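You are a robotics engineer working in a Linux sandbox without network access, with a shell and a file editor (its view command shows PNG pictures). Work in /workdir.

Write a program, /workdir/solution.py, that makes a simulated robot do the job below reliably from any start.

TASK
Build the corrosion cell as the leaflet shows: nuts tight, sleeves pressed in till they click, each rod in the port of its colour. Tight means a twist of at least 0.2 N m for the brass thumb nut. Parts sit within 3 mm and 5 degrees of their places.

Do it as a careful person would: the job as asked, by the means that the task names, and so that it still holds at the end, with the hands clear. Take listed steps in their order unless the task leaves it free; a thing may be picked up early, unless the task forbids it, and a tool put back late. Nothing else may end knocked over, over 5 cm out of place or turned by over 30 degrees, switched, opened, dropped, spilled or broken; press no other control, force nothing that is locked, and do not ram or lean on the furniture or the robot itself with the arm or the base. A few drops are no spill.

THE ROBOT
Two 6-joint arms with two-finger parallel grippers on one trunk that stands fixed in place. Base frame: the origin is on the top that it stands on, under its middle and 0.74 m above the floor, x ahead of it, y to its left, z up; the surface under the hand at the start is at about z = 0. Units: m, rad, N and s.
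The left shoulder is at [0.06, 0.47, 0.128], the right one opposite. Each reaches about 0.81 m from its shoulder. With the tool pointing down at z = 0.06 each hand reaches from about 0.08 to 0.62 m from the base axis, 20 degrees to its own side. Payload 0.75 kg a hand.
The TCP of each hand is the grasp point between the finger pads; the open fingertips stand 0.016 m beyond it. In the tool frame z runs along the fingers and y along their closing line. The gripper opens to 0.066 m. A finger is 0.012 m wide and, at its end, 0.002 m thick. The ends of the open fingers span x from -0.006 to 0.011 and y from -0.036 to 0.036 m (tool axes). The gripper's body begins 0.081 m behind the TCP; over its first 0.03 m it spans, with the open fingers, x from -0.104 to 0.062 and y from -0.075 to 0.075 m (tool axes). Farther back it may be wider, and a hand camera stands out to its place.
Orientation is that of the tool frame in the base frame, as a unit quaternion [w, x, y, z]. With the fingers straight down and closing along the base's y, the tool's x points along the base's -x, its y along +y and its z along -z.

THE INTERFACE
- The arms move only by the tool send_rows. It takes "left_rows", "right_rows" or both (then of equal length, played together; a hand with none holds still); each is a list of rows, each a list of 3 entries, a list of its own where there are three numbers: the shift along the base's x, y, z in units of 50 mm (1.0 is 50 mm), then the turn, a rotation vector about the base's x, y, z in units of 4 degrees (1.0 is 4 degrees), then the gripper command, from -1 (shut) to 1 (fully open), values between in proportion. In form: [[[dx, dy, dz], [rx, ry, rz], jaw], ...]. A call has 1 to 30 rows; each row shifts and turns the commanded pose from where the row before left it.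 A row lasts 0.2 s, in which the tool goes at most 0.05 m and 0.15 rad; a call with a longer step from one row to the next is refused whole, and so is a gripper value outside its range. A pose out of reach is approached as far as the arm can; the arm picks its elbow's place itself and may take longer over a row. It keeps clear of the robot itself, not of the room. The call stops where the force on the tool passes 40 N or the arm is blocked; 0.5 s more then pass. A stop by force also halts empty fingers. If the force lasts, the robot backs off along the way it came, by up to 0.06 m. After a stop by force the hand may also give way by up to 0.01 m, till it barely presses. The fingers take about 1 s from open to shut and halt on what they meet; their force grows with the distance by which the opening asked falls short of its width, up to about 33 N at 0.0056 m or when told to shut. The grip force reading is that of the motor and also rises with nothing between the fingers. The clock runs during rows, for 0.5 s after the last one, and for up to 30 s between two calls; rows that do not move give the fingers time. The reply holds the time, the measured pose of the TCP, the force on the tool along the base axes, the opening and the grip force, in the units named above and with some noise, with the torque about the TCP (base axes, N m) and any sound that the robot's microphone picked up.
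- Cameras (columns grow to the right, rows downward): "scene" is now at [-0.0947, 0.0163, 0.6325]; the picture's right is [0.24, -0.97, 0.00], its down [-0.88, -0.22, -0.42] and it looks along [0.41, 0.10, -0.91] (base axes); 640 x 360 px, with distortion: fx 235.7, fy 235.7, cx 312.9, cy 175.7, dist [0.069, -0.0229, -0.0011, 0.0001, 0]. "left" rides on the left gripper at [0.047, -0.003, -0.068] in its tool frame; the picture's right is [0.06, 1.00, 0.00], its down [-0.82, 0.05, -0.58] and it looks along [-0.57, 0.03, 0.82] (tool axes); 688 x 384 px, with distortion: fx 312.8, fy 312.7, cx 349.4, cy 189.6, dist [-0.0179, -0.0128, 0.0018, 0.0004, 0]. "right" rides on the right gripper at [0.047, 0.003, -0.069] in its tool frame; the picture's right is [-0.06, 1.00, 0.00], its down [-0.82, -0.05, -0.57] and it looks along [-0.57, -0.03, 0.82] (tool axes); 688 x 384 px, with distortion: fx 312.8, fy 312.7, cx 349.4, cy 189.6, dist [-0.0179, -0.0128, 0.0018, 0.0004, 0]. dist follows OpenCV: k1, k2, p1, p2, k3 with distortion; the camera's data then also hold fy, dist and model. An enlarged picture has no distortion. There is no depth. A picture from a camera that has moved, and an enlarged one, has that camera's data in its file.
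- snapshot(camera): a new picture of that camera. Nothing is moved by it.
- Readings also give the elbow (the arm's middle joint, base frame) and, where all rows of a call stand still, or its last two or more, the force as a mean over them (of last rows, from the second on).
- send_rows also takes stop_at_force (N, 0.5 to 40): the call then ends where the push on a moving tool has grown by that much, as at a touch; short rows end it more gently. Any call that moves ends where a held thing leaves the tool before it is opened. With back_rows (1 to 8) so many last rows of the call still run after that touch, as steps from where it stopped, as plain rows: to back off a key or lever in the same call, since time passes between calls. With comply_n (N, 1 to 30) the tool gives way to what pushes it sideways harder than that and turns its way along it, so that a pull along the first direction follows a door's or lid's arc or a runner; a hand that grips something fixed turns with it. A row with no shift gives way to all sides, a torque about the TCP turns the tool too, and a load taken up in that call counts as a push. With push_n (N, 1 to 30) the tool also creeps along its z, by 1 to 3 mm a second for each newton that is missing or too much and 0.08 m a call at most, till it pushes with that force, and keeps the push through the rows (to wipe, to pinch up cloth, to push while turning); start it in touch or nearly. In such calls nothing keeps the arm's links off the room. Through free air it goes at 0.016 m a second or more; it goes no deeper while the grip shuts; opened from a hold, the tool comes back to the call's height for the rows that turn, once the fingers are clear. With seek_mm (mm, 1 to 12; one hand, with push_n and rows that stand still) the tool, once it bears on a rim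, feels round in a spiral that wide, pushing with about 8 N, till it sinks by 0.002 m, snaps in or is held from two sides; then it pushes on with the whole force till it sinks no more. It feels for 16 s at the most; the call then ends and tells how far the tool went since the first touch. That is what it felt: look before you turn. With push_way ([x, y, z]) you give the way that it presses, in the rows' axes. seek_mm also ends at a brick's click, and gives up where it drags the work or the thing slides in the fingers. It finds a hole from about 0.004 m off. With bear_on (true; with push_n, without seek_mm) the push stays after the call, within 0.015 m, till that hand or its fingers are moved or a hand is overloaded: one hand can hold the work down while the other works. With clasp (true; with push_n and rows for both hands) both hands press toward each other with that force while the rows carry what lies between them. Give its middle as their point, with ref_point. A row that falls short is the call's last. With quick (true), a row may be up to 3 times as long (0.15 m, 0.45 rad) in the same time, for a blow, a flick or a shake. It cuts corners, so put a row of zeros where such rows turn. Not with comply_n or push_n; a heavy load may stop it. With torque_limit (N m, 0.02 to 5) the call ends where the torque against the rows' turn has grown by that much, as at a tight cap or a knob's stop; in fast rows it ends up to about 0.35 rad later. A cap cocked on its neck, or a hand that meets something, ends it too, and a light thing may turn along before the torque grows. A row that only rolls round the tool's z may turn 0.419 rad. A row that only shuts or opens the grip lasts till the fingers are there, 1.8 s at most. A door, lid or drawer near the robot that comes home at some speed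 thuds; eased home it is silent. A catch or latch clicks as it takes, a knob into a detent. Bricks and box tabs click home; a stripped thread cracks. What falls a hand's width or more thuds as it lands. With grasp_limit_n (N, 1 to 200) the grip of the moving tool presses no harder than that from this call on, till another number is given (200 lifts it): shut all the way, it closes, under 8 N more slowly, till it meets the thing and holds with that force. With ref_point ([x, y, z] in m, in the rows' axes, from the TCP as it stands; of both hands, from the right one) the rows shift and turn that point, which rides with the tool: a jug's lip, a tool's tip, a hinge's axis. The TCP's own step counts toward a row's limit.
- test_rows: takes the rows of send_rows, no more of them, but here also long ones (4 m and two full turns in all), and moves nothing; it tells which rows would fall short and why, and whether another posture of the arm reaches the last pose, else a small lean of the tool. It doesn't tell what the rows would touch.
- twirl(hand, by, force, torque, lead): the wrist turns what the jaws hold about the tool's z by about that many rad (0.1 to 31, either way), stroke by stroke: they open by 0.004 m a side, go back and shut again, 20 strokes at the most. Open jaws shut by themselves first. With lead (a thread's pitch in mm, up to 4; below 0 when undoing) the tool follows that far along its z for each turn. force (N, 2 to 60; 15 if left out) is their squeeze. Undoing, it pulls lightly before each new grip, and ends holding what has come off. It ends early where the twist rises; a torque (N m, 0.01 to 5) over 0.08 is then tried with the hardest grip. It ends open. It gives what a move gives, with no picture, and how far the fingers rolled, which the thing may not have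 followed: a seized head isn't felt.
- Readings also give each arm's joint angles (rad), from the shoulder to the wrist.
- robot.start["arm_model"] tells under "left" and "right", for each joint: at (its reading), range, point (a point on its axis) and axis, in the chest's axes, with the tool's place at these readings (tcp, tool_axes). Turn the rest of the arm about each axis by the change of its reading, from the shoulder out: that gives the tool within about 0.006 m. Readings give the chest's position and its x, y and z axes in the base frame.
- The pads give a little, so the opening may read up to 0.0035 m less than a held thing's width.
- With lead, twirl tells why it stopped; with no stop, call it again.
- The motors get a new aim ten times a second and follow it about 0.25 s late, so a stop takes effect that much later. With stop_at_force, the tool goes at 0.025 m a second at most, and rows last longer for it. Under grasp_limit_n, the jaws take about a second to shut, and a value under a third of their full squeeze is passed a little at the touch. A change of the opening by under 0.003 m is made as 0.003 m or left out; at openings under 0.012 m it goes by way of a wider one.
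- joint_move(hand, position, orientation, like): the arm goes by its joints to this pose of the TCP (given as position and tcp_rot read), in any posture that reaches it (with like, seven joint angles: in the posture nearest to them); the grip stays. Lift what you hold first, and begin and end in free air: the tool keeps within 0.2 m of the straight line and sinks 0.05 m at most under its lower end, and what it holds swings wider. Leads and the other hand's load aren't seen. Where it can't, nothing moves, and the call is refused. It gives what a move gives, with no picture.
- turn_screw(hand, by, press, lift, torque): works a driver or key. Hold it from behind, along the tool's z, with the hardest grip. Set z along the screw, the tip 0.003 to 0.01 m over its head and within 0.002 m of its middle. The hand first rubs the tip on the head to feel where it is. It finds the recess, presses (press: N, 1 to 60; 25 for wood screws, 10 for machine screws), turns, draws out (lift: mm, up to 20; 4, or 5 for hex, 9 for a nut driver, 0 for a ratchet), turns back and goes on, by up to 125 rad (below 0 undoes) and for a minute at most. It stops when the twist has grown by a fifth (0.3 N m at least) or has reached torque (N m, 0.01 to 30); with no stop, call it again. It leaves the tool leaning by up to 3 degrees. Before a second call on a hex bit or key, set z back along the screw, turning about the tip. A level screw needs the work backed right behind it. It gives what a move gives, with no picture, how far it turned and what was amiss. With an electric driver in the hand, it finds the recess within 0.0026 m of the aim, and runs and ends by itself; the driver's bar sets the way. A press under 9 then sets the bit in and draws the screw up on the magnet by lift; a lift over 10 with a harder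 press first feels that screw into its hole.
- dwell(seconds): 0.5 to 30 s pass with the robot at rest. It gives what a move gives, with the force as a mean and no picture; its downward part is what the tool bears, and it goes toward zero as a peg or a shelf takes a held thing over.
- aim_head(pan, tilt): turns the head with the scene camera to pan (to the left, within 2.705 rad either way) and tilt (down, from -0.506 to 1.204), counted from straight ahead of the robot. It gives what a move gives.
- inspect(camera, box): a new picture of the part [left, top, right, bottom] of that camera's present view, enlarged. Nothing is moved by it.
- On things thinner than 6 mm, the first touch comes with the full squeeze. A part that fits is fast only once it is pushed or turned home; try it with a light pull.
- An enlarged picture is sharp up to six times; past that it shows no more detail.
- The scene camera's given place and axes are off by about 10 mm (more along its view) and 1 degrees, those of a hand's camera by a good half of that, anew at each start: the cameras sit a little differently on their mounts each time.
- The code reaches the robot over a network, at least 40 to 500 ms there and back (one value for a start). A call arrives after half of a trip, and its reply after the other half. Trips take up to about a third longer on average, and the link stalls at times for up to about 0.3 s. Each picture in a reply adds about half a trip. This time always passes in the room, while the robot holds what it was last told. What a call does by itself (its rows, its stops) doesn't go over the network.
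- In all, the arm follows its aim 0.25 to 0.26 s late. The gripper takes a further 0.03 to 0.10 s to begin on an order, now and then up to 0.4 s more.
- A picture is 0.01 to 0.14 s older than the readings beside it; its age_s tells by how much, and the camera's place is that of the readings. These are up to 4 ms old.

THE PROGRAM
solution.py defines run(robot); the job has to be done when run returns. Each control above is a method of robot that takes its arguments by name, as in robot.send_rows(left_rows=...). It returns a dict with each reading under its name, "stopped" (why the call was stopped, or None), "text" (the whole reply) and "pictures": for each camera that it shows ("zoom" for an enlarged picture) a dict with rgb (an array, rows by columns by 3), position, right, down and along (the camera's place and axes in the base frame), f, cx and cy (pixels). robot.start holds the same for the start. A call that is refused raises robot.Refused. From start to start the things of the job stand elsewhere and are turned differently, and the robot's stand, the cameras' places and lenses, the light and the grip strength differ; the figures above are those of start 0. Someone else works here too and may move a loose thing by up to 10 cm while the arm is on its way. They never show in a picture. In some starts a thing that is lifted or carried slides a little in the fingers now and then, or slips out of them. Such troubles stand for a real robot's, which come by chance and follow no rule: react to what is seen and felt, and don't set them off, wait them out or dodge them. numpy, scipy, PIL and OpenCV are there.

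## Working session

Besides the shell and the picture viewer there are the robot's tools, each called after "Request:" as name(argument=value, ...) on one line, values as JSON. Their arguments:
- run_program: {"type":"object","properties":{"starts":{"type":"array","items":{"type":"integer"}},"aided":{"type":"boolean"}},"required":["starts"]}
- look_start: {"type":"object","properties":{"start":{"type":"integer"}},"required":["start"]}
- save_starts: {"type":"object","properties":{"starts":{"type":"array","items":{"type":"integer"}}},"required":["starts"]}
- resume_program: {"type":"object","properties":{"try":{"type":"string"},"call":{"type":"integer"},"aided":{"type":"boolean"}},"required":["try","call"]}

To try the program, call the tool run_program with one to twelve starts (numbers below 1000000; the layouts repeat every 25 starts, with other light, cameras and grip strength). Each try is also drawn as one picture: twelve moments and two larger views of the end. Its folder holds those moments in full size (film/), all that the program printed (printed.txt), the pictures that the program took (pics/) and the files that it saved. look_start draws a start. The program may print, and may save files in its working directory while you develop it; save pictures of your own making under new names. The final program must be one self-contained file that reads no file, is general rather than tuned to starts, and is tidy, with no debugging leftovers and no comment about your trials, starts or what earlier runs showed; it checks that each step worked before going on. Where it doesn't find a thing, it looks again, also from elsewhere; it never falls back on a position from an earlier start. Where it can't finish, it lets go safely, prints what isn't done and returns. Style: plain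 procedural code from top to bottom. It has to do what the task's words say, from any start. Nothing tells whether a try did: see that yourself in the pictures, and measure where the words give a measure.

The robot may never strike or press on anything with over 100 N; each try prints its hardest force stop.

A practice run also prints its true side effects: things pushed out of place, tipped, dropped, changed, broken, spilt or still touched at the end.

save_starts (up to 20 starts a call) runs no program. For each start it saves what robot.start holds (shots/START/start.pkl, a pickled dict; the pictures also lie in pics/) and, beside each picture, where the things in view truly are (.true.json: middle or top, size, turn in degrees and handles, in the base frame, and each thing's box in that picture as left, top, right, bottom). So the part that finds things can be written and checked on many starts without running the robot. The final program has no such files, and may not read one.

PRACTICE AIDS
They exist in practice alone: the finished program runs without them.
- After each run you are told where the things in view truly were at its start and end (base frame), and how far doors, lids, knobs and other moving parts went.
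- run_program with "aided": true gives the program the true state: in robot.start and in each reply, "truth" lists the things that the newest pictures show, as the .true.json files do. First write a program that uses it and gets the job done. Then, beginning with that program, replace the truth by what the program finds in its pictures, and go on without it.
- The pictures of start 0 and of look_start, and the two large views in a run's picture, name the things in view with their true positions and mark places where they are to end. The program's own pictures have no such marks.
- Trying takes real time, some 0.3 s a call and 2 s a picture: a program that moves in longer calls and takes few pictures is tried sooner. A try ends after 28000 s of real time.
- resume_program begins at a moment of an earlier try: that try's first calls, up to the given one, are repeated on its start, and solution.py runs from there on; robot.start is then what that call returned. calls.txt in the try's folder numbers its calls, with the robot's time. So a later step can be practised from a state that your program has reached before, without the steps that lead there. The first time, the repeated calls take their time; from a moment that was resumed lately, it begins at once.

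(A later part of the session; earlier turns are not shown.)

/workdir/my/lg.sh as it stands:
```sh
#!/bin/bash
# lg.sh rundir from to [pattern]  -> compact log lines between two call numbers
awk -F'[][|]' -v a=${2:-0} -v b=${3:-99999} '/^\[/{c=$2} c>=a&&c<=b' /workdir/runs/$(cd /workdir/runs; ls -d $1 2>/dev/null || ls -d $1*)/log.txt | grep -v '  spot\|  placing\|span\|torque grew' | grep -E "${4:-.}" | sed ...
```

```bash
cd /workdir && cat src/i_steps.py src/z_main.py my/z_hooks.py
```

```text
# ---------------------------------------------------------------- putting a part in its place

def look_at_cell(arm, heading=0.0):
    """Views the cell from above and measures where it stands."""
    mark = cell_mark(arm["things"])
    travel(arm, viewpoint(arm, apply(the(arm["things"], "stand")["pose"], (0, 0, 0.08)), 0.24, heading))
    locate(arm, mark, 0.012)


def check_seated(arm, part, seat):
    """Looks whether a part that was let go sits on its seat, and if so makes it part of the cell."""
    things, kind = arm["things"], part["kind"]
    stand, pinch = the(things, "stand"), (0, 0, HANDLING[kind]["height"])
    for heading in (None, 0.0, 1.6)[1 if MODELS[kind]["radius"] > 0.02 else 0:]:
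        part["pose"] = stand["pose"] @ seat
        if heading is not None:
            travel(arm, viewpoint(arm, apply(part["pose"], pinch), 0.2, heading))
        if kind != "lid":
            locate(arm, cell_mark(things), 0.008)
        part["pose"] = stand["pose"] @ seat
        T = measure(arm, part, 0.008)
        if T is not None:
            error = apply(T, pinch) - apply(part["pose"], pinch)
            note('seated',part['name'],error*1e3)
            if length(error[:2]) < 3 * MM and abs(error[2]) < 3 * MM:
                part["seat"] = seat @ pose(inverse(part["pose"])[:2] @ T[:, 3] @ np.eye(3)[:2]) if kind == "jar" else seat
                return
    part["pose"] = T
    raise Trouble("the %s does not sit in its place" % part["name"])


def install(job, part, seat):
    """Takes a loose part and puts it on its seat, which is given in the stand's frame."""
    things, kind = job["things"], part["kind"]
    stand, handling = the(things, "stand"), HANDLING[kind]
    find(job, things)
    _, arm, how = plan_grasp(job["arms"], part, stand["pose"] @ seat)
    note('PLAN',part['name'],arm and arm['side'],how and np.array(how[:2])/DEG,_)
    if arm is None:
        raise Trouble("no hand can bring the %s to its place" % part["name"])
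    if kind == "lid":
        look_at_cell(arm)
    pick(arm, part, how)
    seat = seat @ turned_to_suit(arm, stand["pose"] @ seat)
    travel(arm, raised(stand["pose"] @ seat, handling["rise"]) @ inverse(arm["grip"]))
    see_load(arm)
    if kind != "lid":
        locate(arm, cell_mark(things), 0.012)
    arm["heard"] = ""
    lower(arm, stand["pose"] @ seat, handling["entry"], handling["rest"])
    if kind == "sleeve" and how[1] < 7 * DEG:
        press(arm, stand["pose"] @ seat @ inverse(arm["grip"]))
    part["fast"] = kind != "nut" and (kind != "sleeve" or clicked(arm))
    let_go(arm)
    check_seated(arm, part, raised(seat, 0.0 if part["fast"] else handling["rest"]))


def pair_off(job, parts, seats):
    """The part that is to go on the first of the seats, chosen such that one hand reaches each part and its seat."""
    cell = the(job["things"], "stand")["pose"]
    costs = [[min(max(0, reach_of(arm, part["pose"]) - 0.5) ** 2 + 3 * max(0, reach_of(arm, cell @ seat) - 0.5) ** 2
                  for arm in job["arms"]) for part in parts] for seat in seats]
    return parts[linear_sum_assignment(costs)[1][0]]


def install_next(job, name, seats):
    """Puts one of the loose parts of this name on the first of the seats that are left for them."""
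    find(job, job["things"])
    parts = [thing for thing in job["things"] if thing["name"] == name and thing["seat"] is None]
    install(job, pair_off(job, parts, seats), seats[0])


# ---------------------------------------------------------------- working on a part in the cell

def upright_hand(job, part, opening, pose_of, turns):
    """The arm, and heading and pitch, with which a hand works on a part of the cell as nearly upright as can be."""
    around, options = obstacles(job["things"], [part]), []
    for arm in job["arms"]:
        for pitch in np.arange(9) * 1.5 * DEG:
            for heading in bearing(arm["side"], part["pose"][:3, 3]) + np.array(turns):
                T = pose_of(part, heading, pitch)
                cost = pose_cost(arm, [T, backed_off(T, HOVER)], opening, around)
                options.append((cost + 12 * pitch, len(options), arm, heading, pitch))
    cost, _, arm, heading, pitch = min(options)
    note('UPRIGHT',part['name'],arm['side'],heading/DEG,pitch/DEG,cost)
    if cost == math.inf:
        raise Trouble("no hand reaches the %s in its place" % part["name"])
    return arm, heading, pitch


def hover_over(job, part, opening, pose_of, turns):
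    """Brings a hand over a part of the cell, measures the cell, and returns the arm, its heading and its pitch."""
    find(job, job["things"])
    arm, heading, pitch = upright_hand(job, part, opening, pose_of, turns)
    arm["opening"] = opening
    travel(arm, backed_off(pose_of(part, heading, pitch), HOVER))
    locate(arm, cell_mark(job["things"]), 0.012)
    return arm, heading, pitch


# ---------------------------------------------------------------- the sleeves

def clicked(arm):
    return "snap" in arm["heard"] or "click" in arm["heard"]


def press(arm, T):
    """Pushes the hand ever harder toward a point below T, till a click is heard or the fingers slide on."""
    for depth in np.arange(0.006, 0.052, 0.005):
        if clicked(arm) or arm["force"][2] > 31 or hand_at(arm)[2, 3] < T[2, 3] - 0.003:
            return
        sink(arm, raised(T, -depth))


def fingertips_on(sleeve, heading, pitch):
    R = tool_axes(heading, pitch)
    return pose(apply(sleeve["pose"], (0, 0, MODELS["sleeve"]["top"])) - R @ TIP, R)


def press_home(job, sleeve):
    """Presses a sleeve that stands in its port home with the fingertips."""
    arm, heading, pitch = hover_over(job, sleeve, 0.0125, fingertips_on, HEADINGS)
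    T = fingertips_on(sleeve, heading, pitch)
    close_in(arm, raised(T, 0.005))
    arm["heard"] = ""
    dip(arm, hand_at(arm)[2, 3] - T[2, 3] + 0.002)
    press(arm, T)
    sleeve["fast"] = clicked(arm)
    glide(arm, hand_at(arm))
    lift(arm, 0.05)
    if not sleeve["fast"]:
        raise Trouble("a sleeve does not click")


# ---------------------------------------------------------------- the nuts

LEAD = 1.25 * MM / (2 * math.pi)    # the thread's way for each rad
SNUG, TIGHT, FIRM = 0.1, 0.22, 0.3      # twists in N m; the task asks for 0.2
NUT_OPENING = 0.037


def on_nut(nut, heading, pitch):
    return grasp_pose("nut", nut["pose"], heading, pitch)


def nut_height(nut):
    return nut["seat"][2, 3] - NUT_SEAT * MM


def set_nut_height(things, nut, height):
    nut["seat"] = raised(nut["seat"], float(np.clip(height, 0, HANDLING["nut"]["rest"])) - nut_height(nut))
    nut["pose"] = the(things, "stand")["pose"] @ nut["seat"]


def surround_nut(job, nut):
    """Puts open fingers round a nut on its stud. Returns the arm and the angles between which its hand can roll."""
    arm, heading, pitch = hover_over(job, nut, NUT_OPENING + 0.003, on_nut, [0.0])
    close_in(arm, on_nut(nut, heading, pitch))
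    around, balls, span = obstacles(job["things"], [nut]), hand_points(NUT_OPENING), []
    for sign in (-1, 1):
        postures = [np.r_[arm["aim"][:5], sign * a] for a in np.arange(0.5, 2.65, 0.15)]
        free = [clearance(arm["side"], q, hand_at(arm, q), balls[len(FINGER_POINTS) * 2:], around) > 0.012 for q in postures]
        span.append(postures[max(0, (free + [False]).index(False) - 1)][5])
    note('span',span)
    return arm, span


def regrip(arm, nut, angle, force):
    """Lets go of the nut, rolls back to an angle, follows the nut down and grips it again."""
    set_opening(arm, NUT_OPENING)
    stopped = roll(arm, angle)
    above = hand_at(arm)[2, 3] - on_nut(nut, 0.0, 0.0)[2, 3]
    if above > 1.2 * MM and not stopped:
        dip(arm, above - 0.3 * MM)
    shut(arm, force)
    note('regrip',(hand_at(arm)[:3,3]-on_nut(nut,0,0)[:3,3])*1e3,arm['width'],arm['reply'][arm['side']+'_grip_force'])
    if stopped or not grips(arm, "nut"):
        raise Trouble("the fingers lost a nut")


def turn_nut(arm, nut, angle, step, **limit):
    """Rolls the gripped nut on by an angle. Returns whether the twist reached the limit on the way."""
    start, height = arm["q"][5], nut_height(nut)
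    set_nut_height(arm["things"], nut, height - angle * LEAD)
    stopped = roll(arm, arm["aim"][5] + angle, step, **limit)
    note('turned %.2f of %.2f'%(arm['q'][5]-start,angle),limit,'lag %.1f torque %.2f'%((arm['aim'][5]-arm['q'][5])*1e3,arm['reply'][arm['side']+'_ft_torque'][2]),arm['force'],(hand_at(arm)[:3,3]-on_nut(nut,0,0)[:3,3])*1e3)
    set_nut_height(arm["things"], nut, height - (arm["q"][5] - start) * LEAD)
    if not grips(arm, "nut") or stopped and "torque" not in stopped:
        raise Trouble("the fingers lost a nut")
    return bool(stopped)


def leave_nut(arm):
    set_opening(arm, NUT_OPENING)
    lift(arm, 0.05)


def run_down(job, nut):
    """Spins a nut down, with a light grip, till it is a little above the lid, which one nut alone would tilt."""
    arm, (low, high) = surround_nut(job, nut)
    while nut_height(nut) > 1.4 * MM:
        angle = min(high - low, (nut_height(nut) - 1.2 * MM) / LEAD)
        regrip(arm, nut, max(low, min(-angle / 2, high - angle)), 14)
        turn_nut(arm, nut, angle, 0.4)
    leave_nut(arm)


def snug_down(job, nut):
    """Turns a nut till it bears on the lid."""
    arm, (low, high) = surround_nut(job, nut)
    for _ in range(math.ceil(30 / (high - low))):
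        regrip(arm, nut, low, 200)
        if turn_nut(arm, nut, high - low, 0.3, torque_limit=SNUG):
            return leave_nut(arm)
    raise Trouble("a nut does not come down on the lid")


def tighten(job, nut):
    """Turns a nut in short strokes, since slipping fingers drag the cell, till it is tight, and then a little more."""
    arm, _ = surround_nut(job, nut)
    for _ in range(12):
        regrip(arm, nut, -0.5, 200)
        if turn_nut(arm, nut, 0.8, 0.1, torque_limit=TIGHT):
            nut["fast"] = True
            turn_nut(arm, nut, 0.45, 0.08, torque_limit=FIRM)
            return leave_nut(arm)
    raise Trouble("a nut does not get tight")
# ---------------------------------------------------------------- the job

def persist(job, step, *arguments, tries=5):
    """Carries out a step; after trouble it frees the hands and begins the step again."""
    for left in range(tries - 1, -1, -1):
        note('STEP',step.__name__,[a for a in arguments if isinstance(a,str)],checkpoint(job))
        try:
            return step(job, *arguments)
        except (Trouble, job["robot"].Refused) as trouble:
            note('TROUBLE',trouble,trouble_picture(job))
            print("%s; %s" % (trouble, "trying again" if left else "giving up"))
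            for arm in job["arms"]:
                back_off(arm)
    raise Trouble("a step failed %d times" % tries)


def install_all(job, name, places):
    """Puts the parts of a name on their seats, given in mm in the stand's frame."""
    seats = [pose(np.array(place) * MM) for place in places]
    for done in range(len(seats) - sum(t["name"] == name and t["seat"] is None for t in job["things"]), len(seats)):
        persist(job, install_next, name, seats[done:], tries=7)


def build_cell(job):
    """The leaflet's steps, in their order."""
    things = job["things"]
    of_kind = lambda kind: [thing for thing in things if thing["kind"] == kind]
    install_all(job, "jar", [(0, 0, JAR_SEAT)])
    install_all(job, "gasket", [(*the(things, "jar")["seat"][:2, 3] / MM, GASKET_SEAT)])
    install_all(job, "lid", [(0, 0, LID_SEAT)])

    install_all(job, "nut", [(x, y, NUT_SEAT) for x, y in STUDS])
    if len(loose(things, "sleeve")) == len(PORTS):
        for step in (run_down, snug_down, tighten):
            for nut in of_kind("nut"):
                persist(job, step, nut, tries=3)

    install_all(job, "sleeve", [(x, y, LID_SEAT + z - SPIGOT) for _, (x, y, z) in PORTS[::-1]])
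    for sleeve in of_kind("sleeve"):
        if not sleeve["fast"]:
            persist(job, press_home, sleeve, tries=3)

    for colour in dict(PORTS):
        install_all(job, colour + " rod", [(x, y, ROD_SEAT) for c, (x, y, _) in PORTS if c == colour])


def new_job(robot):
    things = new_things()
    right, left = (new_arm(robot, side, things) for side in ("right", "left"))
    right["other"], left["other"] = left, right
    return {"robot": robot, "things": things, "arms": [right, left], "eye": np.zeros(6)}


def clear_the_view(job):
    """Lifts the hands well over the bench, of which nothing is known yet, and turns the head toward it."""
    for arm in job["arms"]:
        if hand_at(arm)[2, 3] < 0.3:
            play_freely(arm, [arm["aim"] - SHOULDER_JOINT * a for a in (0.1, 0.2, 0.3)])
        park(arm)
    job["robot"].aim_head(pan=0.0, tilt=1.0)


def run(robot):
    job = new_job(robot)
    try:
        persist(job, clear_the_view)
        persist(job, calibrate_all)
        build_cell(job)
    except (Trouble, robot.Refused) as trouble:
        print("Stopped:", trouble)
    for arm in job["arms"]:
        try:
            if arm["load"] is not None:
                back_off(arm)
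            park(arm)
        except (Trouble, robot.Refused) as trouble:
            print("The %s hand is not clear: %s" % (arm["side"], trouble))
    parts = [thing for thing in job["things"] if thing["kind"] in HANDLING]
    undone = [part["name"] + (" not in place" if part["seat"] is None else " not fast")
              for part in parts if part["seat"] is None or not part["fast"]]
    print("Not done: " + ", ".join(undone) if undone else "The cell is built.")
# ---- development hooks (not part of the final program)
import os as _os, pickle as _pk, time as _time, traceback as _tb
np.set_printoptions(precision=2,suppress=True,linewidth=200)
_LOG=open('log.txt','w'); _os.makedirs('dbg',exist_ok=True); _os.makedirs('states',exist_ok=True)
_S={'calls':0,'clock':0,'n':0,'t0':_time.time(),'truth':None}
def note(*a): print('[%d|%.0f|%.0f]'%(_S['calls'],_S['clock'],_time.time()-_S['t0']),*a,file=_LOG,flush=True)
def fmt(T): return '(%.1f %.1f %.1f | tilt %.1f %.1f yaw %.1f)'%(*(T[:3,3]*1000),T[0,2]/DEG,T[1,2]/DEG,yaw_of(T)/DEG)
def tru(kind,T):
    w={'rod':'electrode','long rod':'electrode'}.get(kind,kind); c=[t for t in _S['truth'] or [] if t['name'].split()[-1] in (w,kind.split()[-1])]
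    if not c: return ''
    t=min(c,key=lambda t:length(np.subtract(t['centre'][:2],T[:2,3])))
    return 'TRUE %.0f %.0f z %.0f..%.0f yaw %s'%(t['centre'][0]*1e3,t['centre'][1]*1e3,t['foot_top_z'][0]*1e3,t['foot_top_z'][1]*1e3,t.get('yaw')) if length(np.subtract(t['centre'][:2],T[:2,3]))<0.06 else ''
class Wrap:
    def __init__(s,rb): s.rb=rb; s.start=rb.start; s.Refused=rb.Refused
    def __getattr__(s,name):
        def call(**k):
            r=getattr(s.rb,name)(**k); _S['calls']+=1; _S['clock']=r.get('clock',_S['clock'])
            if r.get('truth'): _S['truth']=r['truth']
            extra=[l for l in r['text'].split('\n') if not l.startswith(('clock','left_','right_','chest','head pan','left joints allow','right joints allow','taken')) and 'times; it has' not in l]
            if name not in('snapshot','inspect','joint_move') and (r['stopped'] or 'heard' in r['text'] or 'out of reach' in r['text'] or 'push_n' in k):
                h=k.get('hand') or ('left' if 'left_rows' in k else 'right')
                note('   >',name,'F',r.get(h+'_ft_force'),'w',r.get(h+'_gripper_width'),'|',' / '.join(extra)[:420])
            return r
        return call
def _draw(view,P):
    im=np.ascontiguousarray((255*(np.clip(view['rgb'][:,:,::-1],0,255)/255)**0.8).astype(np.uint8))
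    for k,pts in enumerate(P):
        for u in project(view,pts):
            if abs(u).max()<3000: cv2.circle(im,tuple(int(v) for v in u*8),7,[(255,0,255),(0,255,255),(255,255,0)][k%3],-1,cv2.LINE_AA,3)
    return im
def dbg(view,name,*items,others=(),**extra):
    _S['n']+=1; f='dbg/%03d_%s'%(_S['n'],name.replace(' ','_'))
    cv2.imwrite(f+'.jpg',_draw(view,[apply(T,outline(MODELS[k],T,view,others,7)[0]) for k,T in items]))
    d={k:v for k,v in view.items() if k not in('rgb','raw','hidden','hsv')}; d['pic']={k:v for k,v in view['raw'].items() if k!='rgb'}
    d['jpg']=cv2.imencode('.jpg',np.clip(view['raw']['rgb'],0,255).astype(np.uint8),[cv2.IMWRITE_JPEG_QUALITY,97])[1]; d['hidden']=None if view['hidden'] is None else cv2.imencode('.png',view['hidden'])[1]; d.update(extra,others=others)
    _pk.dump(d,open(f+'.pkl','wb'))
    return '#%d'%_S['n']
_make_view=make_view
def make_view(picture,camera):
    v=_make_view(picture,camera); v['raw']=picture; return v
def checkpoint(job):
    rb=job['robot']
    for o in [job]+job['arms']: o['robot']=None
    _pk.dump(dict(job=job,calls=_S['calls'],pictures={k:dict(p,rgb=p['rgb'][:,:,:1]*0) for k,p in rb.start['pictures'].items()}),open('states/%d.pkl'%_S['calls'],'wb'))
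    for o in [job]+job['arms']: o['robot']=rb
    return ''
def trouble_picture(job):
    return _tb.format_exc().strip().split('\n')[-3].strip()[-60:]
def load_state(path,robot):
    pass
    d=_pk.load(open(path,'rb')); _S['calls']=d['calls']; robot.start=dict(robot.start,pictures=d['pictures']); job=d['job']
    for o in [job]+job['arms']: o['robot']=robot
    for t in job['things']: t.setdefault('tried',[])
    return job
_run=run
def run(robot):
    try: _run(Wrap(robot))
    finally: note('END','rss %.0f MB cpu %.0f'%(_res.getrusage(0).ru_maxrss/1e3,_time.process_time())); print('calls',_S['calls'],'clock %.0f'%_S['clock'],'real %.0f'%(_time.time()-_S['t0']))
import resource as _res
_end=note
```

```bash
cd /workdir && cat src/e_look.py src/f_find.py
```

```text
# ---------------------------------------------------------------- the hand cameras

UPRIGHT = 0.004                 # how far, in rad, a standing part may seem to lean to a calibrated camera
LOOK = np.array([-0.31, 0.0, 0.951])    # the line of sight, in the tool's axes, that stays clear of the fingers


def finger_mask(view, hand, opening):
    mask = np.zeros(view["size"][::-1], np.uint8)
    for s in (1, -1):
        corners = [(x * MM, s * (y * MM + opening / 2), (16 - h) * MM) for h in (0, 20, 40, 58)
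                   for x in finger_section(h)[:2] for y in finger_section(h)[2:]]
        pixels = np.clip(project(view, apply(hand, corners)), -4000, 4000)
        cv2.fillConvexPoly(mask, cv2.convexHull(pixels.astype(np.int32)), 1)
    return cv2.dilate(mask, np.ones((3, 3), np.uint8), iterations=2 + int(view["f"][0] / 300))


def zoom_box(view, points, least):
    """The box of a camera's whole picture that holds these points, at least `least` pixels wide."""
    pixels = np.clip(project(view, points), 0, view["size"])
    shape = view["size"] / view["size"][0]
    span = min(view["size"][0], max(least, *((np.ptp(pixels, axis=0) + 16) / shape))) * shape
    corner = np.clip((pixels.min(0) + pixels.max(0) - span) / 2, 0, view["size"] - span)
    return [int(v) for v in (*corner, *(corner + span))]


def look(arm, points=None):
    """A calibrated view from the hand's camera, enlarged on these points if some are given."""
    side, robot = arm["side"], arm["robot"]
    box = None
    if points is not None:
        box = zoom_box(make_view(robot.start["pictures"][side], camera_at(arm)), points, 120)
    if box is None or box[2] - box[0] > 600:
        picture = robot.snapshot(camera=side)["pictures"][side]
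    else:
        picture = robot.inspect(camera=side, box=box)["pictures"]["zoom"]
    q = backward(side, given_pose(picture) @ inverse(CAMERA_MOUNT[side]))
    if q is not None and abs(q - arm["q"]).max() < 0.03:
        arm["q"] = q
    view = make_view(picture, camera_at(arm))
    view["q"] = arm["q"]
    view["hidden"] = finger_mask(view, hand_at(arm), arm["width"])
    return view


def extent(kind, T, margin=0.0):
    """The corners of a box round a part."""
    r, top = MODELS[kind]["radius"] + margin, MODELS[kind]["top"]
    return apply(T, [polar(r, a) + (z,) for a in np.arange(8) * math.pi / 4 for z in (0, top)])


def finger_edges(opening):
    t = np.linspace(0.08, 0.95, 16)[:, None]
    lines = [(edge + (0, opening / 2, 0)) * (1, s, 1) for s in (1, -1) for edge in FINGER_EDGES]
    return (np.vstack([a + (b - a) * t for a, b in lines]),
            np.vstack([np.tile((b - a) / length(b - a), (len(t), 1)) for a, b in lines]))


def calibrate_fingers(arm):
    """Finds the fingers in the hand's own camera, which sits differently on its mount each time."""
    side, views = arm["side"], []
    for opening in (0.02, FULL_OPENING):
        set_opening(arm, opening)
        picture = arm["robot"].inspect(camera=side, box=[170, 90, 530, 290])["pictures"]["zoom"]
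        views.append(dict(make_view(picture, CAMERA_MOUNT[side]), edges=finger_edges(arm["width"])))
    guesses = [pose(CAMERA_MOUNT[side][:3, :3] @ (u, v, 0)) for u in (0, -0.007, 0.007) for v in (0, -0.007, 0.007)]
    T, share, _ = max((fit_edges(views, lambda T, view: view["edges"], guess, [0.007] * 3 + [0.012] * 3, 0.006, 12)
                       for guess in guesses), key=lambda fit: fit[1])
    if share < 0.6:
        return False
    arm["mount"] = arm["fingers"] = inverse(T) @ CAMERA_MOUNT[side]
    return True


def robust_fit(misfit, x, priors):
    """Gauss-Newton steps on residuals in units of their spread; large ones, but for the priors, count less."""
    for _ in range(3):
        r = misfit(x)
        J = np.stack([(misfit(x + 1e-5 * e) - r) / 1e-5 for e in np.eye(len(x))], 1)
        w = np.ones(len(r))
        for _ in range(5):
            step = np.linalg.lstsq(J * w[:, None], -r * w, rcond=None)[0]
            w[priors:] = (1 + ((r + J @ step)[priors:] / 2.5) ** 2) ** -0.5
        x = x + step
    return x


def calibrate_arm(arm):
    """Fits the joints' offsets and the camera's mount to all sightings of large parts so far."""
    side, sightings = arm["side"], arm["sightings"]
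    marks = {s["mark"]: inverse(arm["base"]) @ camera_at(arm, s["q"]) @ s["seen"] for s in sightings}
    spread = np.array([0.001, 0.006, 0.008, 0.04, 0.04, 0.04, 0.002, 0.001, 0.003, 0.005, 0.008, 0.005])

    def unpack(x):
        places = {mark: upright(T[0, 3] + d[0], T[1, 3] + d[1], 0, yaw_of(T) + d[2])
                  for (mark, T), d in zip(marks.items(), x[12:].reshape(-1, 3))}
        return x[:6], nudged(np.eye(4), x[6:12]) @ arm["fingers"], places

    def misfit(x):
        offsets, mount, places = unpack(x)
        return np.concatenate([x[:12] / spread] + [
            s["weight"] @ difference(s["seen"], inverse(forward(side, s["q"] + offsets) @ mount)
                                     @ raised(places[s["mark"]], s["z"])) for s in sightings])

    x = np.r_[arm["offsets"], difference(np.eye(4), arm["mount"] @ inverse(arm["fingers"])), np.zeros(3 * len(marks))]
    arm["offsets"], arm["mount"], places = unpack(robust_fit(misfit, x, 12))
    return {mark: arm["base"] @ T for mark, T in places.items()}


def add_sighting(arm, view, T, covariance, mark, z=0.0):
    floor = np.diag([0.2 * MM] * 3 + [0.001] * 3) ** 2
    arm["sightings"].append({"q": view["q"], "seen": inverse(view["camera"]) @ T, "mark": mark, "z": z,
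                             "weight": np.linalg.inv(np.linalg.cholesky(covariance + floor))})
    return calibrate_arm(arm)[mark]


def viewpoint(arm, target, distance, heading=0.0, pitch=0.0, margin=0.02):
    """A clear pose that has the camera look at a point, with about this heading (from the arm's own) and pitch."""
    side, balls, around = arm["side"], balls_of(arm), obstacles(arm["things"], [arm["load"]])
    wishes = [(abs(turn) + 2.5 * abs(lean) + 12 * far, turn, lean, far)
              for turn in np.arange(-9, 9) * 20 * DEG for lean in np.arange(-3, 5) * 10 * DEG for far in (0, 0.04, 0.09)]
    best = None
    for cost, turn, lean, far in sorted(wishes):
        if best is not None and cost >= best[0]:
            break
        R = tool_axes(bearing(side, target) + heading + turn, pitch + lean)
        T = pose(target - R @ (LOOK * (distance + far) + CAMERA_MOUNT[side][:3, 3]), R)
        q = joints_for(arm, T)
        if q is not None and (best is None or cost + strain(q) < best[0]):
            if clearance(side, q, T, balls, around) > margin:
                best = (cost + strain(q), T)
    if best is None:
        raise Trouble("the %s arm finds no place to look from" % side)
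    return best[1]


def screens(things, part):
    """The things near a part that may hide some of it."""
    return [(MODELS[t["kind"]]["solids"], t["pose"]) for t in things
            if t is not part and t["kind"] in MODELS and t["pose"] is not None and apart(t["pose"], part["pose"]) < 0.2]


# ---------------------------------------------------------------- finding the parts in a view

BENCH = (-0.04, 0.68, -0.62, 0.64)      # the part of the bench within the arms' reach: least and most x and y
CELL = 2 * MM                           # the pixel of a map of the bench
SURE = {"jar": 0.45, "nut": 0.5}       # the share of a model's edges that has to be met, where it is not 0.7

# Hue and its spread in degrees, least and most saturation, least and most value.
COLOURS = {
    "bench": (139, 9, 0.14, 0.3, 0.5, 1.3), "glass": (140, 22, 0.09, 0.42, 0.45, 1.3),
    "steel": (185, 29, 0.06, 0.3, 0.4, 1.15), "white": (0, 180, 0, 0.135, 0.95, 9), "black": (0, 180, 0, 0.14, 0, 0.62),
    "brass": (48, 22, 0.13, 1, 0.25, 9), "orange": (15, 8, 0.45, 1, 0.5, 9), "red": (3, 9, 0.5, 1, 0.35, 9),
    "yellow": (50, 9, 0.6, 1, 0.5, 9), "green": (131, 14, 0.45, 1, 0.3, 9), "blue": (216, 14, 0.4, 1, 0.3, 9),
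    "purple": (268, 20, 0.28, 1, 0.3, 9)}

# How a part looks from above: the colours that it may show, and in mm at which height and between which radii.
SPOTS = {"stand": (["steel"], 14, 0, 77), "gasket": (["orange"], 8, 43, 57), "lid": (["white"], 10, 48, 78),
         "nut": (["brass", "white"], 10, 5, 13), "sleeve": (["black"], 14, 0, 10)}


def painted(view, colour):
    """Which pixels have a colour, with the light set such that the green bench looks as usual."""
    if "hsv" not in view:
        few = view["rgb"][::4, ::4].reshape(-1, 3)
        green = few[(few[:, 1] > 1.08 * few[:, 0]) & (few[:, 1] > few[:, 2]) & (few[:, 1] > 45)]
        bench = np.median(green, axis=0) if len(green) > 200 else np.array([150.0, 185.0, 160.0])
        view["hsv"] = cv2.cvtColor((view["rgb"] / bench * (0.81, 1.0, 0.87)).astype(np.float32), cv2.COLOR_RGB2HSV)
    hue, spread, s0, s1, v0, v1 = COLOURS[colour]
    h, s, v = cv2.split(view["hsv"])
    return ((abs((h - hue + 180) % 360 - 180) <= spread) & (s >= s0) & (s <= s1) & (v >= v0) & (v <= v1)).astype(np.float32)


def bench_map(view, layer, z):
    """A layer of the picture laid out on the level plane at height z; zero where that is out of sight."""
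    x, y = np.meshgrid(np.arange(*BENCH[:2], CELL), np.arange(*BENCH[2:], CELL))
    pixels = project(view, np.dstack([x, y, np.full(x.shape, z)]))
    return sample(layer, pixels) * in_sight(view, pixels)


def map_place(score):
    row, column = np.unravel_index(score.argmax(), score.shape)
    return np.array([BENCH[0] + column * CELL, BENCH[2] + row * CELL])


def kernel_axes(reach, yaw=0.0):
    ticks = np.arange(-int(reach / CELL), int(reach / CELL) + 1) * CELL
    x, y = np.meshgrid(ticks, ticks)
    return x * math.cos(yaw) + y * math.sin(yaw), y * math.cos(yaw) - x * math.sin(yaw)


def mean_under(layer, kernel):
    kernel = kernel.astype(np.float32) / np.count_nonzero(kernel)
    return cv2.filter2D(layer, -1, kernel, borderType=cv2.BORDER_CONSTANT)


def colour_score(view, kind, foot):
    """A map of how well a part's colour fills its shape and not the ring round it."""
    colours, z, hole, radius = SPOTS[kind]
    r = np.hypot(*kernel_axes((1.3 * radius + 10) * MM)) / MM
    body, ring = (r >= hole) & (r <= radius), (r > 1.15 * radius + 4) & (r <= 1.3 * radius + 10)
    seen = bench_map(view, np.ones(view["size"][::-1], np.float32), foot + z * MM)
    layers = [bench_map(view, painted(view, colour), foot + z * MM) for colour in colours]
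    return np.max([mean_under(layer, body) / np.maximum(mean_under(seen, body), 0.6)
                   - mean_under(layer, ring) / np.maximum(mean_under(seen, ring), 0.3) for layer in layers], axis=0)


def glass_score(view):
    """A map of how clearly the bench darkens inside the two rims of a jar."""
    x, y = kernel_axes(0.056)
    rim = (abs(np.hypot(x, y) - 0.05) < 0.0025) / 0.05
    shade, score = np.log(cv2.GaussianBlur(view["rgb"][..., 0], (0, 0), 1) + 10), 0
    for z in (0.001, 0.081):
        level = cv2.GaussianBlur(bench_map(view, shade, z), (0, 0), 0.8)
        dx, dy = (cv2.Sobel(level, cv2.CV_32F, *d) / 8 for d in ((1, 0), (0, 1)))
        weight = cv2.erode(bench_map(view, painted(view, "glass"), z), np.ones((5, 5))) / np.hypot(np.hypot(dx, dy), 0.012)
        score = score + (mean_under(dx * weight, x * rim) + mean_under(dy * weight, y * rim)) / 2
    return score


def spots(view, kind, count, foot):
    """The places where a part of this kind may stand, the clearest first."""
    score, places = glass_score(view) if kind == "jar" else colour_score(view, kind, foot), []
    while len(places) < count and score.max() > 0.2:
        places.append(map_place(score))
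        row, column = np.unravel_index(score.argmax(), score.shape)
        cv2.circle(score, (int(column), int(row)), int(1.3 * MODELS[kind]["radius"] / CELL), 0, -1)
    return places


def likely_turns(view, kind, T):
    """How a keyed part may be turned: the lid by the colours of its ports, the stand by its studs."""
    turns = np.arange(120) * 3 * DEG
    poses = [T @ upright(0, 0, 0, turn) for turn in turns]
    if kind == "lid":
        ring = np.array([polar(11, a) + (0,) for a in np.arange(8) * math.pi / 4])
        scores = sum(sample(painted(view, colour), project(view, [apply(P, (port + ring) * MM) for P in poses])).sum(1)
                     for colour, port in PORTS[1:])
        return [turns[np.convolve(np.tile(scores, 3), np.hanning(7), "same")[120:240].argmax()]]
    studs = dict(MODELS[kind], rims=MODELS[kind]["rims"][2:])
    scores = np.array([edge_scores(view, studs, P, np.zeros((1, 3)), 1.5)[0] for P in poses])
    best = turns[scores.argmax()]
    return [best + a * DEG for a in (0, 110, 125, -110, -125)]


def fit_part(view, kind, guess, radius, lean, others=()):
    """Fits a standing part within a radius of a guess, however it is turned. Returns pose, share and covariance."""
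    model, keyed = MODELS[kind], kind in KEYED
    doubt = [0.004, 0.004, 0.3 * lean, lean, lean, 0.05 if keyed else 0]
    plain = dict(model, rims=model["rims"][:2], flanks=[]) if keyed else model
    fit = search_model(view, plain, guess, radius, doubt, others)[0]
    if not keyed:
        return fit
    fits = [fit_model([view], model, fit[0] @ upright(0, 0, 0, turn), doubt, 0.004, others)
            for turn in likely_turns(view, kind, fit[0])]
    return max(fits, key=lambda fit: fit[1])


def find_parts(view, kind, count, things, foot=0.0):
    """Poses of up to so many parts of one kind that stand where nothing is known to be."""
    model, found = MODELS[kind], []
    taken = [(t["pose"], MODELS[t["kind"]]["radius"]) for t in things if t["kind"] in MODELS and t["pose"] is not None]
    for place in spots(view, kind, count + (14 if model["radius"] < 0.02 else 3), foot):
        guess = upright(*place, foot)
        T, share, _ = fit_part(view, kind, guess, 0.006 + 0.25 * model["radius"], 0.025, screens(things, {"pose": guess}))
        note('  spot',kind,place*1e3,fmt(T),'%.2f'%share)
        middle = on_plane(view, project(view, apply(T, (0, 0, model["middle"]))), foot + model["middle"])[0]
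        T = upright(*middle[:2], foot, yaw_of(T))
        if share > SURE.get(kind, 0.7) and all(apart(T, P) > 0.75 * (model["radius"] + radius) for P, radius in taken):
            found.append(T)
            taken.append((T, model["radius"]))
        if len(found) == count:
            break
    return found


def best_placing(score_of, yaws, least):
    scores = [(score.max(), map_place(score), yaw) for yaw in yaws for score in [score_of(yaw)]]
    best, place, yaw = max(scores, key=lambda entry: entry[0])
    note('  placing',place*1e3,yaw/DEG,'%.2f'%best)
    return upright(*place, 0, yaw) if best > least else None


def find_leaflet(view):
    """The middle of the leaflet's lower edge; its x points behind the leaflet."""
    paper, bench = (bench_map(view, painted(view, colour), 0.0) for colour in ("white", "bench"))

    def score_of(yaw):
        x, y = kernel_axes(0.26, yaw)
        sheet = (x > 0) & (x < 0.03) & (abs(y) < 0.215)
        return mean_under(paper - bench, sheet) - mean_under(paper, (abs(x) < 0.03) & (abs(y) < 0.255) & ~sheet)

    return best_placing(score_of, np.arange(-15, 16) * 2 * DEG, 0.15)


def cap_map(view, colour):
    """Where a rod with a cap of this colour seems to stand in the rack."""
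    layer = bench_map(view, painted(view, colour), HANDLING[rod_kind(colour)]["height"] + 0.005)
    return mean_under(layer, np.hypot(*kernel_axes(0.01)) < 0.009)


def find_rack(view):
    """The rack's pose, from its dark body and the row of caps above it."""
    caps = np.max([cap_map(view, colour) for colour in {colour for colour, _ in PORTS}], axis=0)
    dark = bench_map(view, painted(view, "black"), 0.04)

    def score_of(yaw):
        x, y = kernel_axes(0.17, yaw)
        slots = np.min([np.hypot(x, y - slot) for slot in RACK_SLOTS], axis=0) < 0.004
        body, ends = (abs(x) < 0.02) & (abs(y) < 0.138), (abs(x) < 0.02) & (abs(abs(y) - 0.155) < 0.01)
        return mean_under(caps, slots) + mean_under(dark, body) - 0.5 * mean_under(dark, ends)

    return best_placing(score_of, np.arange(-45, 45) * 2 * DEG, 0.7)


def find_rods(view, rack, rods):
    """Gives those of the rods whose colour shows above a slot of the rack their pose."""
    places = apply(rack, [(0, slot, 0.042 - RACK_DEPTH) for slot in RACK_SLOTS])
    cells = ((places[:, :2] - (BENCH[0], BENCH[2])) / CELL)[None]
    match = np.array([sample(cv2.dilate(cap_map(view, rod["colour"]), np.ones((9, 9))), cells)[0] for rod in rods])
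    note('  rods',match.max(1))
    for i, j in zip(*linear_sum_assignment(-match)):
        if match[i, j] > 0.3:
            rods[i]["pose"] = pose(places[j])


def tube_points(tubes):
    return [[np.add((x, y), polar(radius + MM, a)).tolist() + [z] for a in np.arange(16) * math.pi / 8 for z in (z0, z1)]
            for x, y, z0, z1, radius, _ in tubes]


def hiding(view, things):
    """The view with the robot's feet and these things blanked out, but for what shows through the jar."""
    shapes = tube_points(ROBOT_FEET)
    for thing in things:
        T, kind = thing["pose"], thing["kind"]
        if T is None or kind == "jar":
            continue
        if kind == "leaflet":
            shapes.append(apply(T, [(x, y, z) for x, z in ((0, 0), (0.17, 0.27)) for y in (-0.22, 0.22)]))
        elif kind == "rack":
            shapes.append(apply(T, lattice(-0.021, 0.021, -0.14, 0.14, 0, 0.043, 1)))
        else:
            shapes += [apply(T, points) for points in tube_points(MODELS[kind]["tubes"])]
    hidden = np.zeros(view["size"][::-1], np.uint8) if view["hidden"] is None else view["hidden"].copy()
    for points in shapes:
        pixels = project(view, points)
        pixels = np.clip(pixels[pixels[:, 0] > -1e4], -4000, 6000)
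        if len(pixels) > 2:
            cv2.fillConvexPoly(hidden, cv2.convexHull(pixels.astype(np.int32)), 1)
    return dict(view, hidden=hidden)


def take_stock(things, view):
    """Looks in a view for the things that have no pose, the large ones first."""
    leaflet, rack, mark = the(things, "leaflet"), the(things, "rack"), cell_mark(things)
    if leaflet["pose"] is None:
        leaflet["pose"] = find_leaflet(view)
    for kind in ("lid", "cell", "gasket", "rod", "jar", "nut", "sleeve"):
        lost = [thing for thing in ([mark] if kind == "cell" else loose(things, kind)) if thing["pose"] is None]
        if lost and kind == "rod":
            before_leaflet = hiding(view, [thing for thing in things if thing["kind"] in ("stand", "lid")])
            rack["pose"] = find_rack(before_leaflet) if rack["pose"] is None else rack["pose"]
            if rack["pose"] is not None:
                find_rods(before_leaflet, rack["pose"], loose(things, "rod"))
        elif lost:
            foot = mark["seat"][2, 3] if kind == "cell" else 0.0
            for thing, T in zip(lost, find_parts(hiding(view, things), lost[0]["kind"], len(lost), things, foot)):
                set_pose(things, thing, T)
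```

```bash
cd /workdir && cat src/h_survey.py && for s in 13 19 3 7 16 18; do echo == $s; W=200 my/lg.sh 032_start$s 0 9999 'TROUBLE'; done
```

```text
# ---------------------------------------------------------------- looking round

# Heading and pitch of the views from which an arm is calibrated.
CALIBRATION_VIEWS = [(0, 0), (1.7, 0.1), (0, 0.4), (-1.7, -0.15), (-2.6, -0.3)]


def reach_of(arm, T):
    return length((T[:3, 3] - SHOULDER[arm["side"]])[:2])


def scene_view(job):
    """The whole bench as the scene camera sees it, with the arms out of the way."""
    robot = job["robot"]
    for arm in job["arms"]:
        park(arm)
    picture = robot.snapshot(camera="scene")["pictures"]["scene"]
    whole = make_view(picture, nudged(given_pose(picture), job["eye"]))
    xs, ys = np.linspace(*BENCH[:2], 4), np.linspace(*BENCH[2:], 4)
    boxes = [zoom_box(whole, [(x, y, 0) for x in xs[i:i + 2] for y in ys[j:j + 2]], 107) for i, j in np.ndindex(3, 3)]
    view = mosaic([robot.inspect(camera="scene", box=box)["pictures"]["zoom"] for box in boxes], whole["camera"])
    note('scene view',dbg(view,'scene'))
    return view


def lookouts(things):
    """Points of the bench to search by hand: those behind the rack and the cell first."""
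    rack, stand = the(things, "rack")["pose"], the(things, "stand")["pose"]
    points = [] if rack is None else [apply(rack, (0.09, y, 0)) for y in (0.06, -0.12)]
    points += [] if stand is None else [stand[:3, 3] * (1, 1, 0) + d for d in ((0.11, 0, 0), (0.05, -0.12, 0))]
    return points + [np.array([x, y, 0]) for y in (-0.45, -0.18, 0.15, 0.42) for x in (0.18, 0.36, 0.54)]


def find(job, wanted):
    """Looks for those of the wanted things that are lost: with the scene camera, then from place to place by hand."""
    things = job["things"]
    lost = lambda: [thing["name"] for thing in wanted if thing["pose"] is None]
    if lost():
        take_stock(things, scene_view(job))
    for point in lookouts(things):
        if not lost():
            return
        note('searching',lost(),point)
        arm = min(job["arms"], key=lambda arm: reach_of(arm, pose(point)))
        try:
            place = viewpoint(arm, point, 0.3, margin=0.04)
        except Trouble:
            continue
        arm["opening"] = FULL_OPENING
        travel(arm, place)
        view = look(arm)
        note('search view',dbg(view,'search'))
        take_stock(things, view)
    if lost():
        raise Trouble("not to be found: " + ", ".join(lost()))


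def sight(arm, part, heading, pitch):
    """Looks at a large part from one more side, and calibrates the arm by all that it has seen."""
    kind, model = part["kind"], MODELS[part["kind"]]
    middle = apply(part["pose"], (0, 0, 0.6 * model["middle"]))
    travel(arm, viewpoint(arm, middle, 0.24 if kind == "lid" else 0.29, heading, pitch, 0.025))
    if not arm["sightings"] and not calibrate_fingers(arm):
        raise Trouble("the %s camera does not see its fingers" % arm["side"])
    T, share, _ = fit_part(look(arm), kind, part["pose"], 0.07, 0.04)
    if share > 0.4:
        view = look(arm, extent(kind, T, 0.008))
        T, share, covariance = fit_model([view], model, T, [0.01, 0.01, 0.008, 0.05, 0.05, 0.08], 0.003)
        note('sight',arm['side'],dbg(view,'cal_'+kind,(kind,T),T=T),fmt(T),'%.2f'%share,'was',fmt(part['pose']),tru(kind,T))
    if share < 0.6:
        set_pose(arm["things"], part, None)
        raise Trouble("the %s is not where it was" % kind)
    set_pose(arm["things"], part, add_sighting(arm, view, T, covariance, kind))


def calibrate(job, arm):
    """Calibrates an arm on the nearer of stand and lid. The second arm takes over the first one's frame."""
    things = job["things"]
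    stand, lid = the(things, "stand"), the(things, "lid")
    find(job, [thing for thing in things if thing["kind"] not in ("nut", "sleeve")])
    near = min(stand, lid, key=lambda part: reach_of(arm, part["pose"]) + 0.1 * (part is lid))
    known = stand["pose"] if arm["other"]["sightings"] else None
    arm["sightings"] = []
    for part, views in ((near, CALIBRATION_VIEWS), (stand, CALIBRATION_VIEWS[:2] if near is lid else [])):
        for heading, pitch in views:
            sight(arm, part, heading, pitch)
    if known is not None:
        arm["base"] = known @ inverse(stand["pose"]) @ arm["base"]
    places = calibrate_arm(arm)
    misses = [length((camera_at(arm, s["q"]) @ s["seen"] - places[s["mark"]])[:3, 3]) for s in arm["sightings"]]
    note('calibrated',arm['side'],np.array(misses)*1e3,'offsets',arm['offsets']*1e3,'base',fmt(arm['base']))
    if max(misses) > 0.003 or apart(arm["base"], np.eye(4)) > 0.03:
        for other in job["arms"]:
            other["sightings"], other["base"] = [], np.eye(4)
        raise Trouble("the %s arm's views do not agree" % arm["side"])
    for kind, T in places.items():
        set_pose(things, the(things, kind), T)


def calibrate_scene_camera(job):
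    """Sets the scene camera right by the stand and the lid, and finds everything else again."""
    things, view = job["things"], scene_view(job)
    points, pixels = [], []
    for kind in KEYED:
        T, share, _ = fit_part(view, kind, the(things, kind)["pose"], 0.06, 0.04)
        if share < 0.6:
            set_pose(things, the(things, kind), None)
            raise Trouble("the %s is not where it was" % kind)
        edge = outline(MODELS[kind], T, view)[0][::20]
        points.append(apply(the(things, kind)["pose"], edge))
        pixels.append(project(view, apply(T, edge)))

    def misfit(x):
        error = project(dict(view, camera=nudged(view["camera"], x)), np.vstack(points)) - np.vstack(pixels)
        return np.r_[x / 0.015, error.ravel() / 1.5]

    job["eye"] = robust_fit(misfit, robust_fit(misfit, np.zeros(6), 6), 6)
    note('eye',job['eye']*1e3,'misfit %.2f'%(1.5*abs(misfit(job['eye'])[6:]).max()))
    for thing in things:
        thing["doubt"], thing["pose"] = 0.0, thing["pose"] if thing["kind"] in KEYED else None
    take_stock(things, dict(view, camera=nudged(view["camera"], job["eye"])))
    note('stock',*['\n   %s %s %s'%(t['name'],t['pose'] is not None and fmt(t['pose']),t['pose'] is not None and tru(t['kind'],t['pose'])) for t in things])


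def calibrate_all(job):
    """Calibrates both arms and the scene camera."""
    job["eye"] = np.zeros(6)
    for arm in job["arms"]:
        arm["sightings"], arm["base"] = [], np.eye(4)
    for arm in job["arms"]:
        calibrate(job, arm)
    calibrate_scene_camera(job)
== 13
265 TROUBLE the right arm finds no clear way File "solution.py", line 790, in route
== 19
165 TROUBLE the nut is not where it was File "solution.py", line 1218, in locate
573 TROUBLE the right arm finds no clear way File "solution.py", line 790, in route
== 3
748 TROUBLE the right arm finds no clear way File "solution.py", line 790, in route
777 TROUBLE the right arm finds no clear way File "solution.py", line 790, in route
== 7
246 TROUBLE the right arm finds no clear way File "solution.py", line 790, in route
276 TROUBLE the right arm finds no clear way File "solution.py", line 790, in route
554 TROUBLE a nut does not get tight File "solution.py", line 1811, in tighten
1062 TROUBLE the purple rod does not enter its seat File "solution.py", line 1410, in lower
1154 TROUBLE the purple rod sticks above its seat File "solution.py", line 1416, in lower
1223 TROUBLE the purple rod does not enter its seat File "solution.py", line 1410, in lower
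== 16
113 TROUBLE the gasket is not where it was File "solution.py", line 1218, in locate
512 TROUBLE the right arm finds no clear way File "solution.py", line 790, in route
527 TROUBLE the right arm finds no clear way File "solution.py", line 790, in route
709 TROUBLE the right arm finds no clear way File "solution.py", line 790, in route
730 TROUBLE the right arm finds no clear way File "solution.py", line 790, in route
== 18
76 TROUBLE the jar is not where it was File "solution.py", line 1218, in locate
249 TROUBLE the right arm finds no clear way File "solution.py", line 790, in route
263 TROUBLE the right arm finds no clear way File "solution.py", line 790, in route
781 TROUBLE the right arm finds no clear way File "solution.py", line 790, in route
812 TROUBLE the right arm finds no clear way File "solution.py", line 790, in route
847 TROUBLE the right arm finds no clear way File "solution.py", line 790, in route
```

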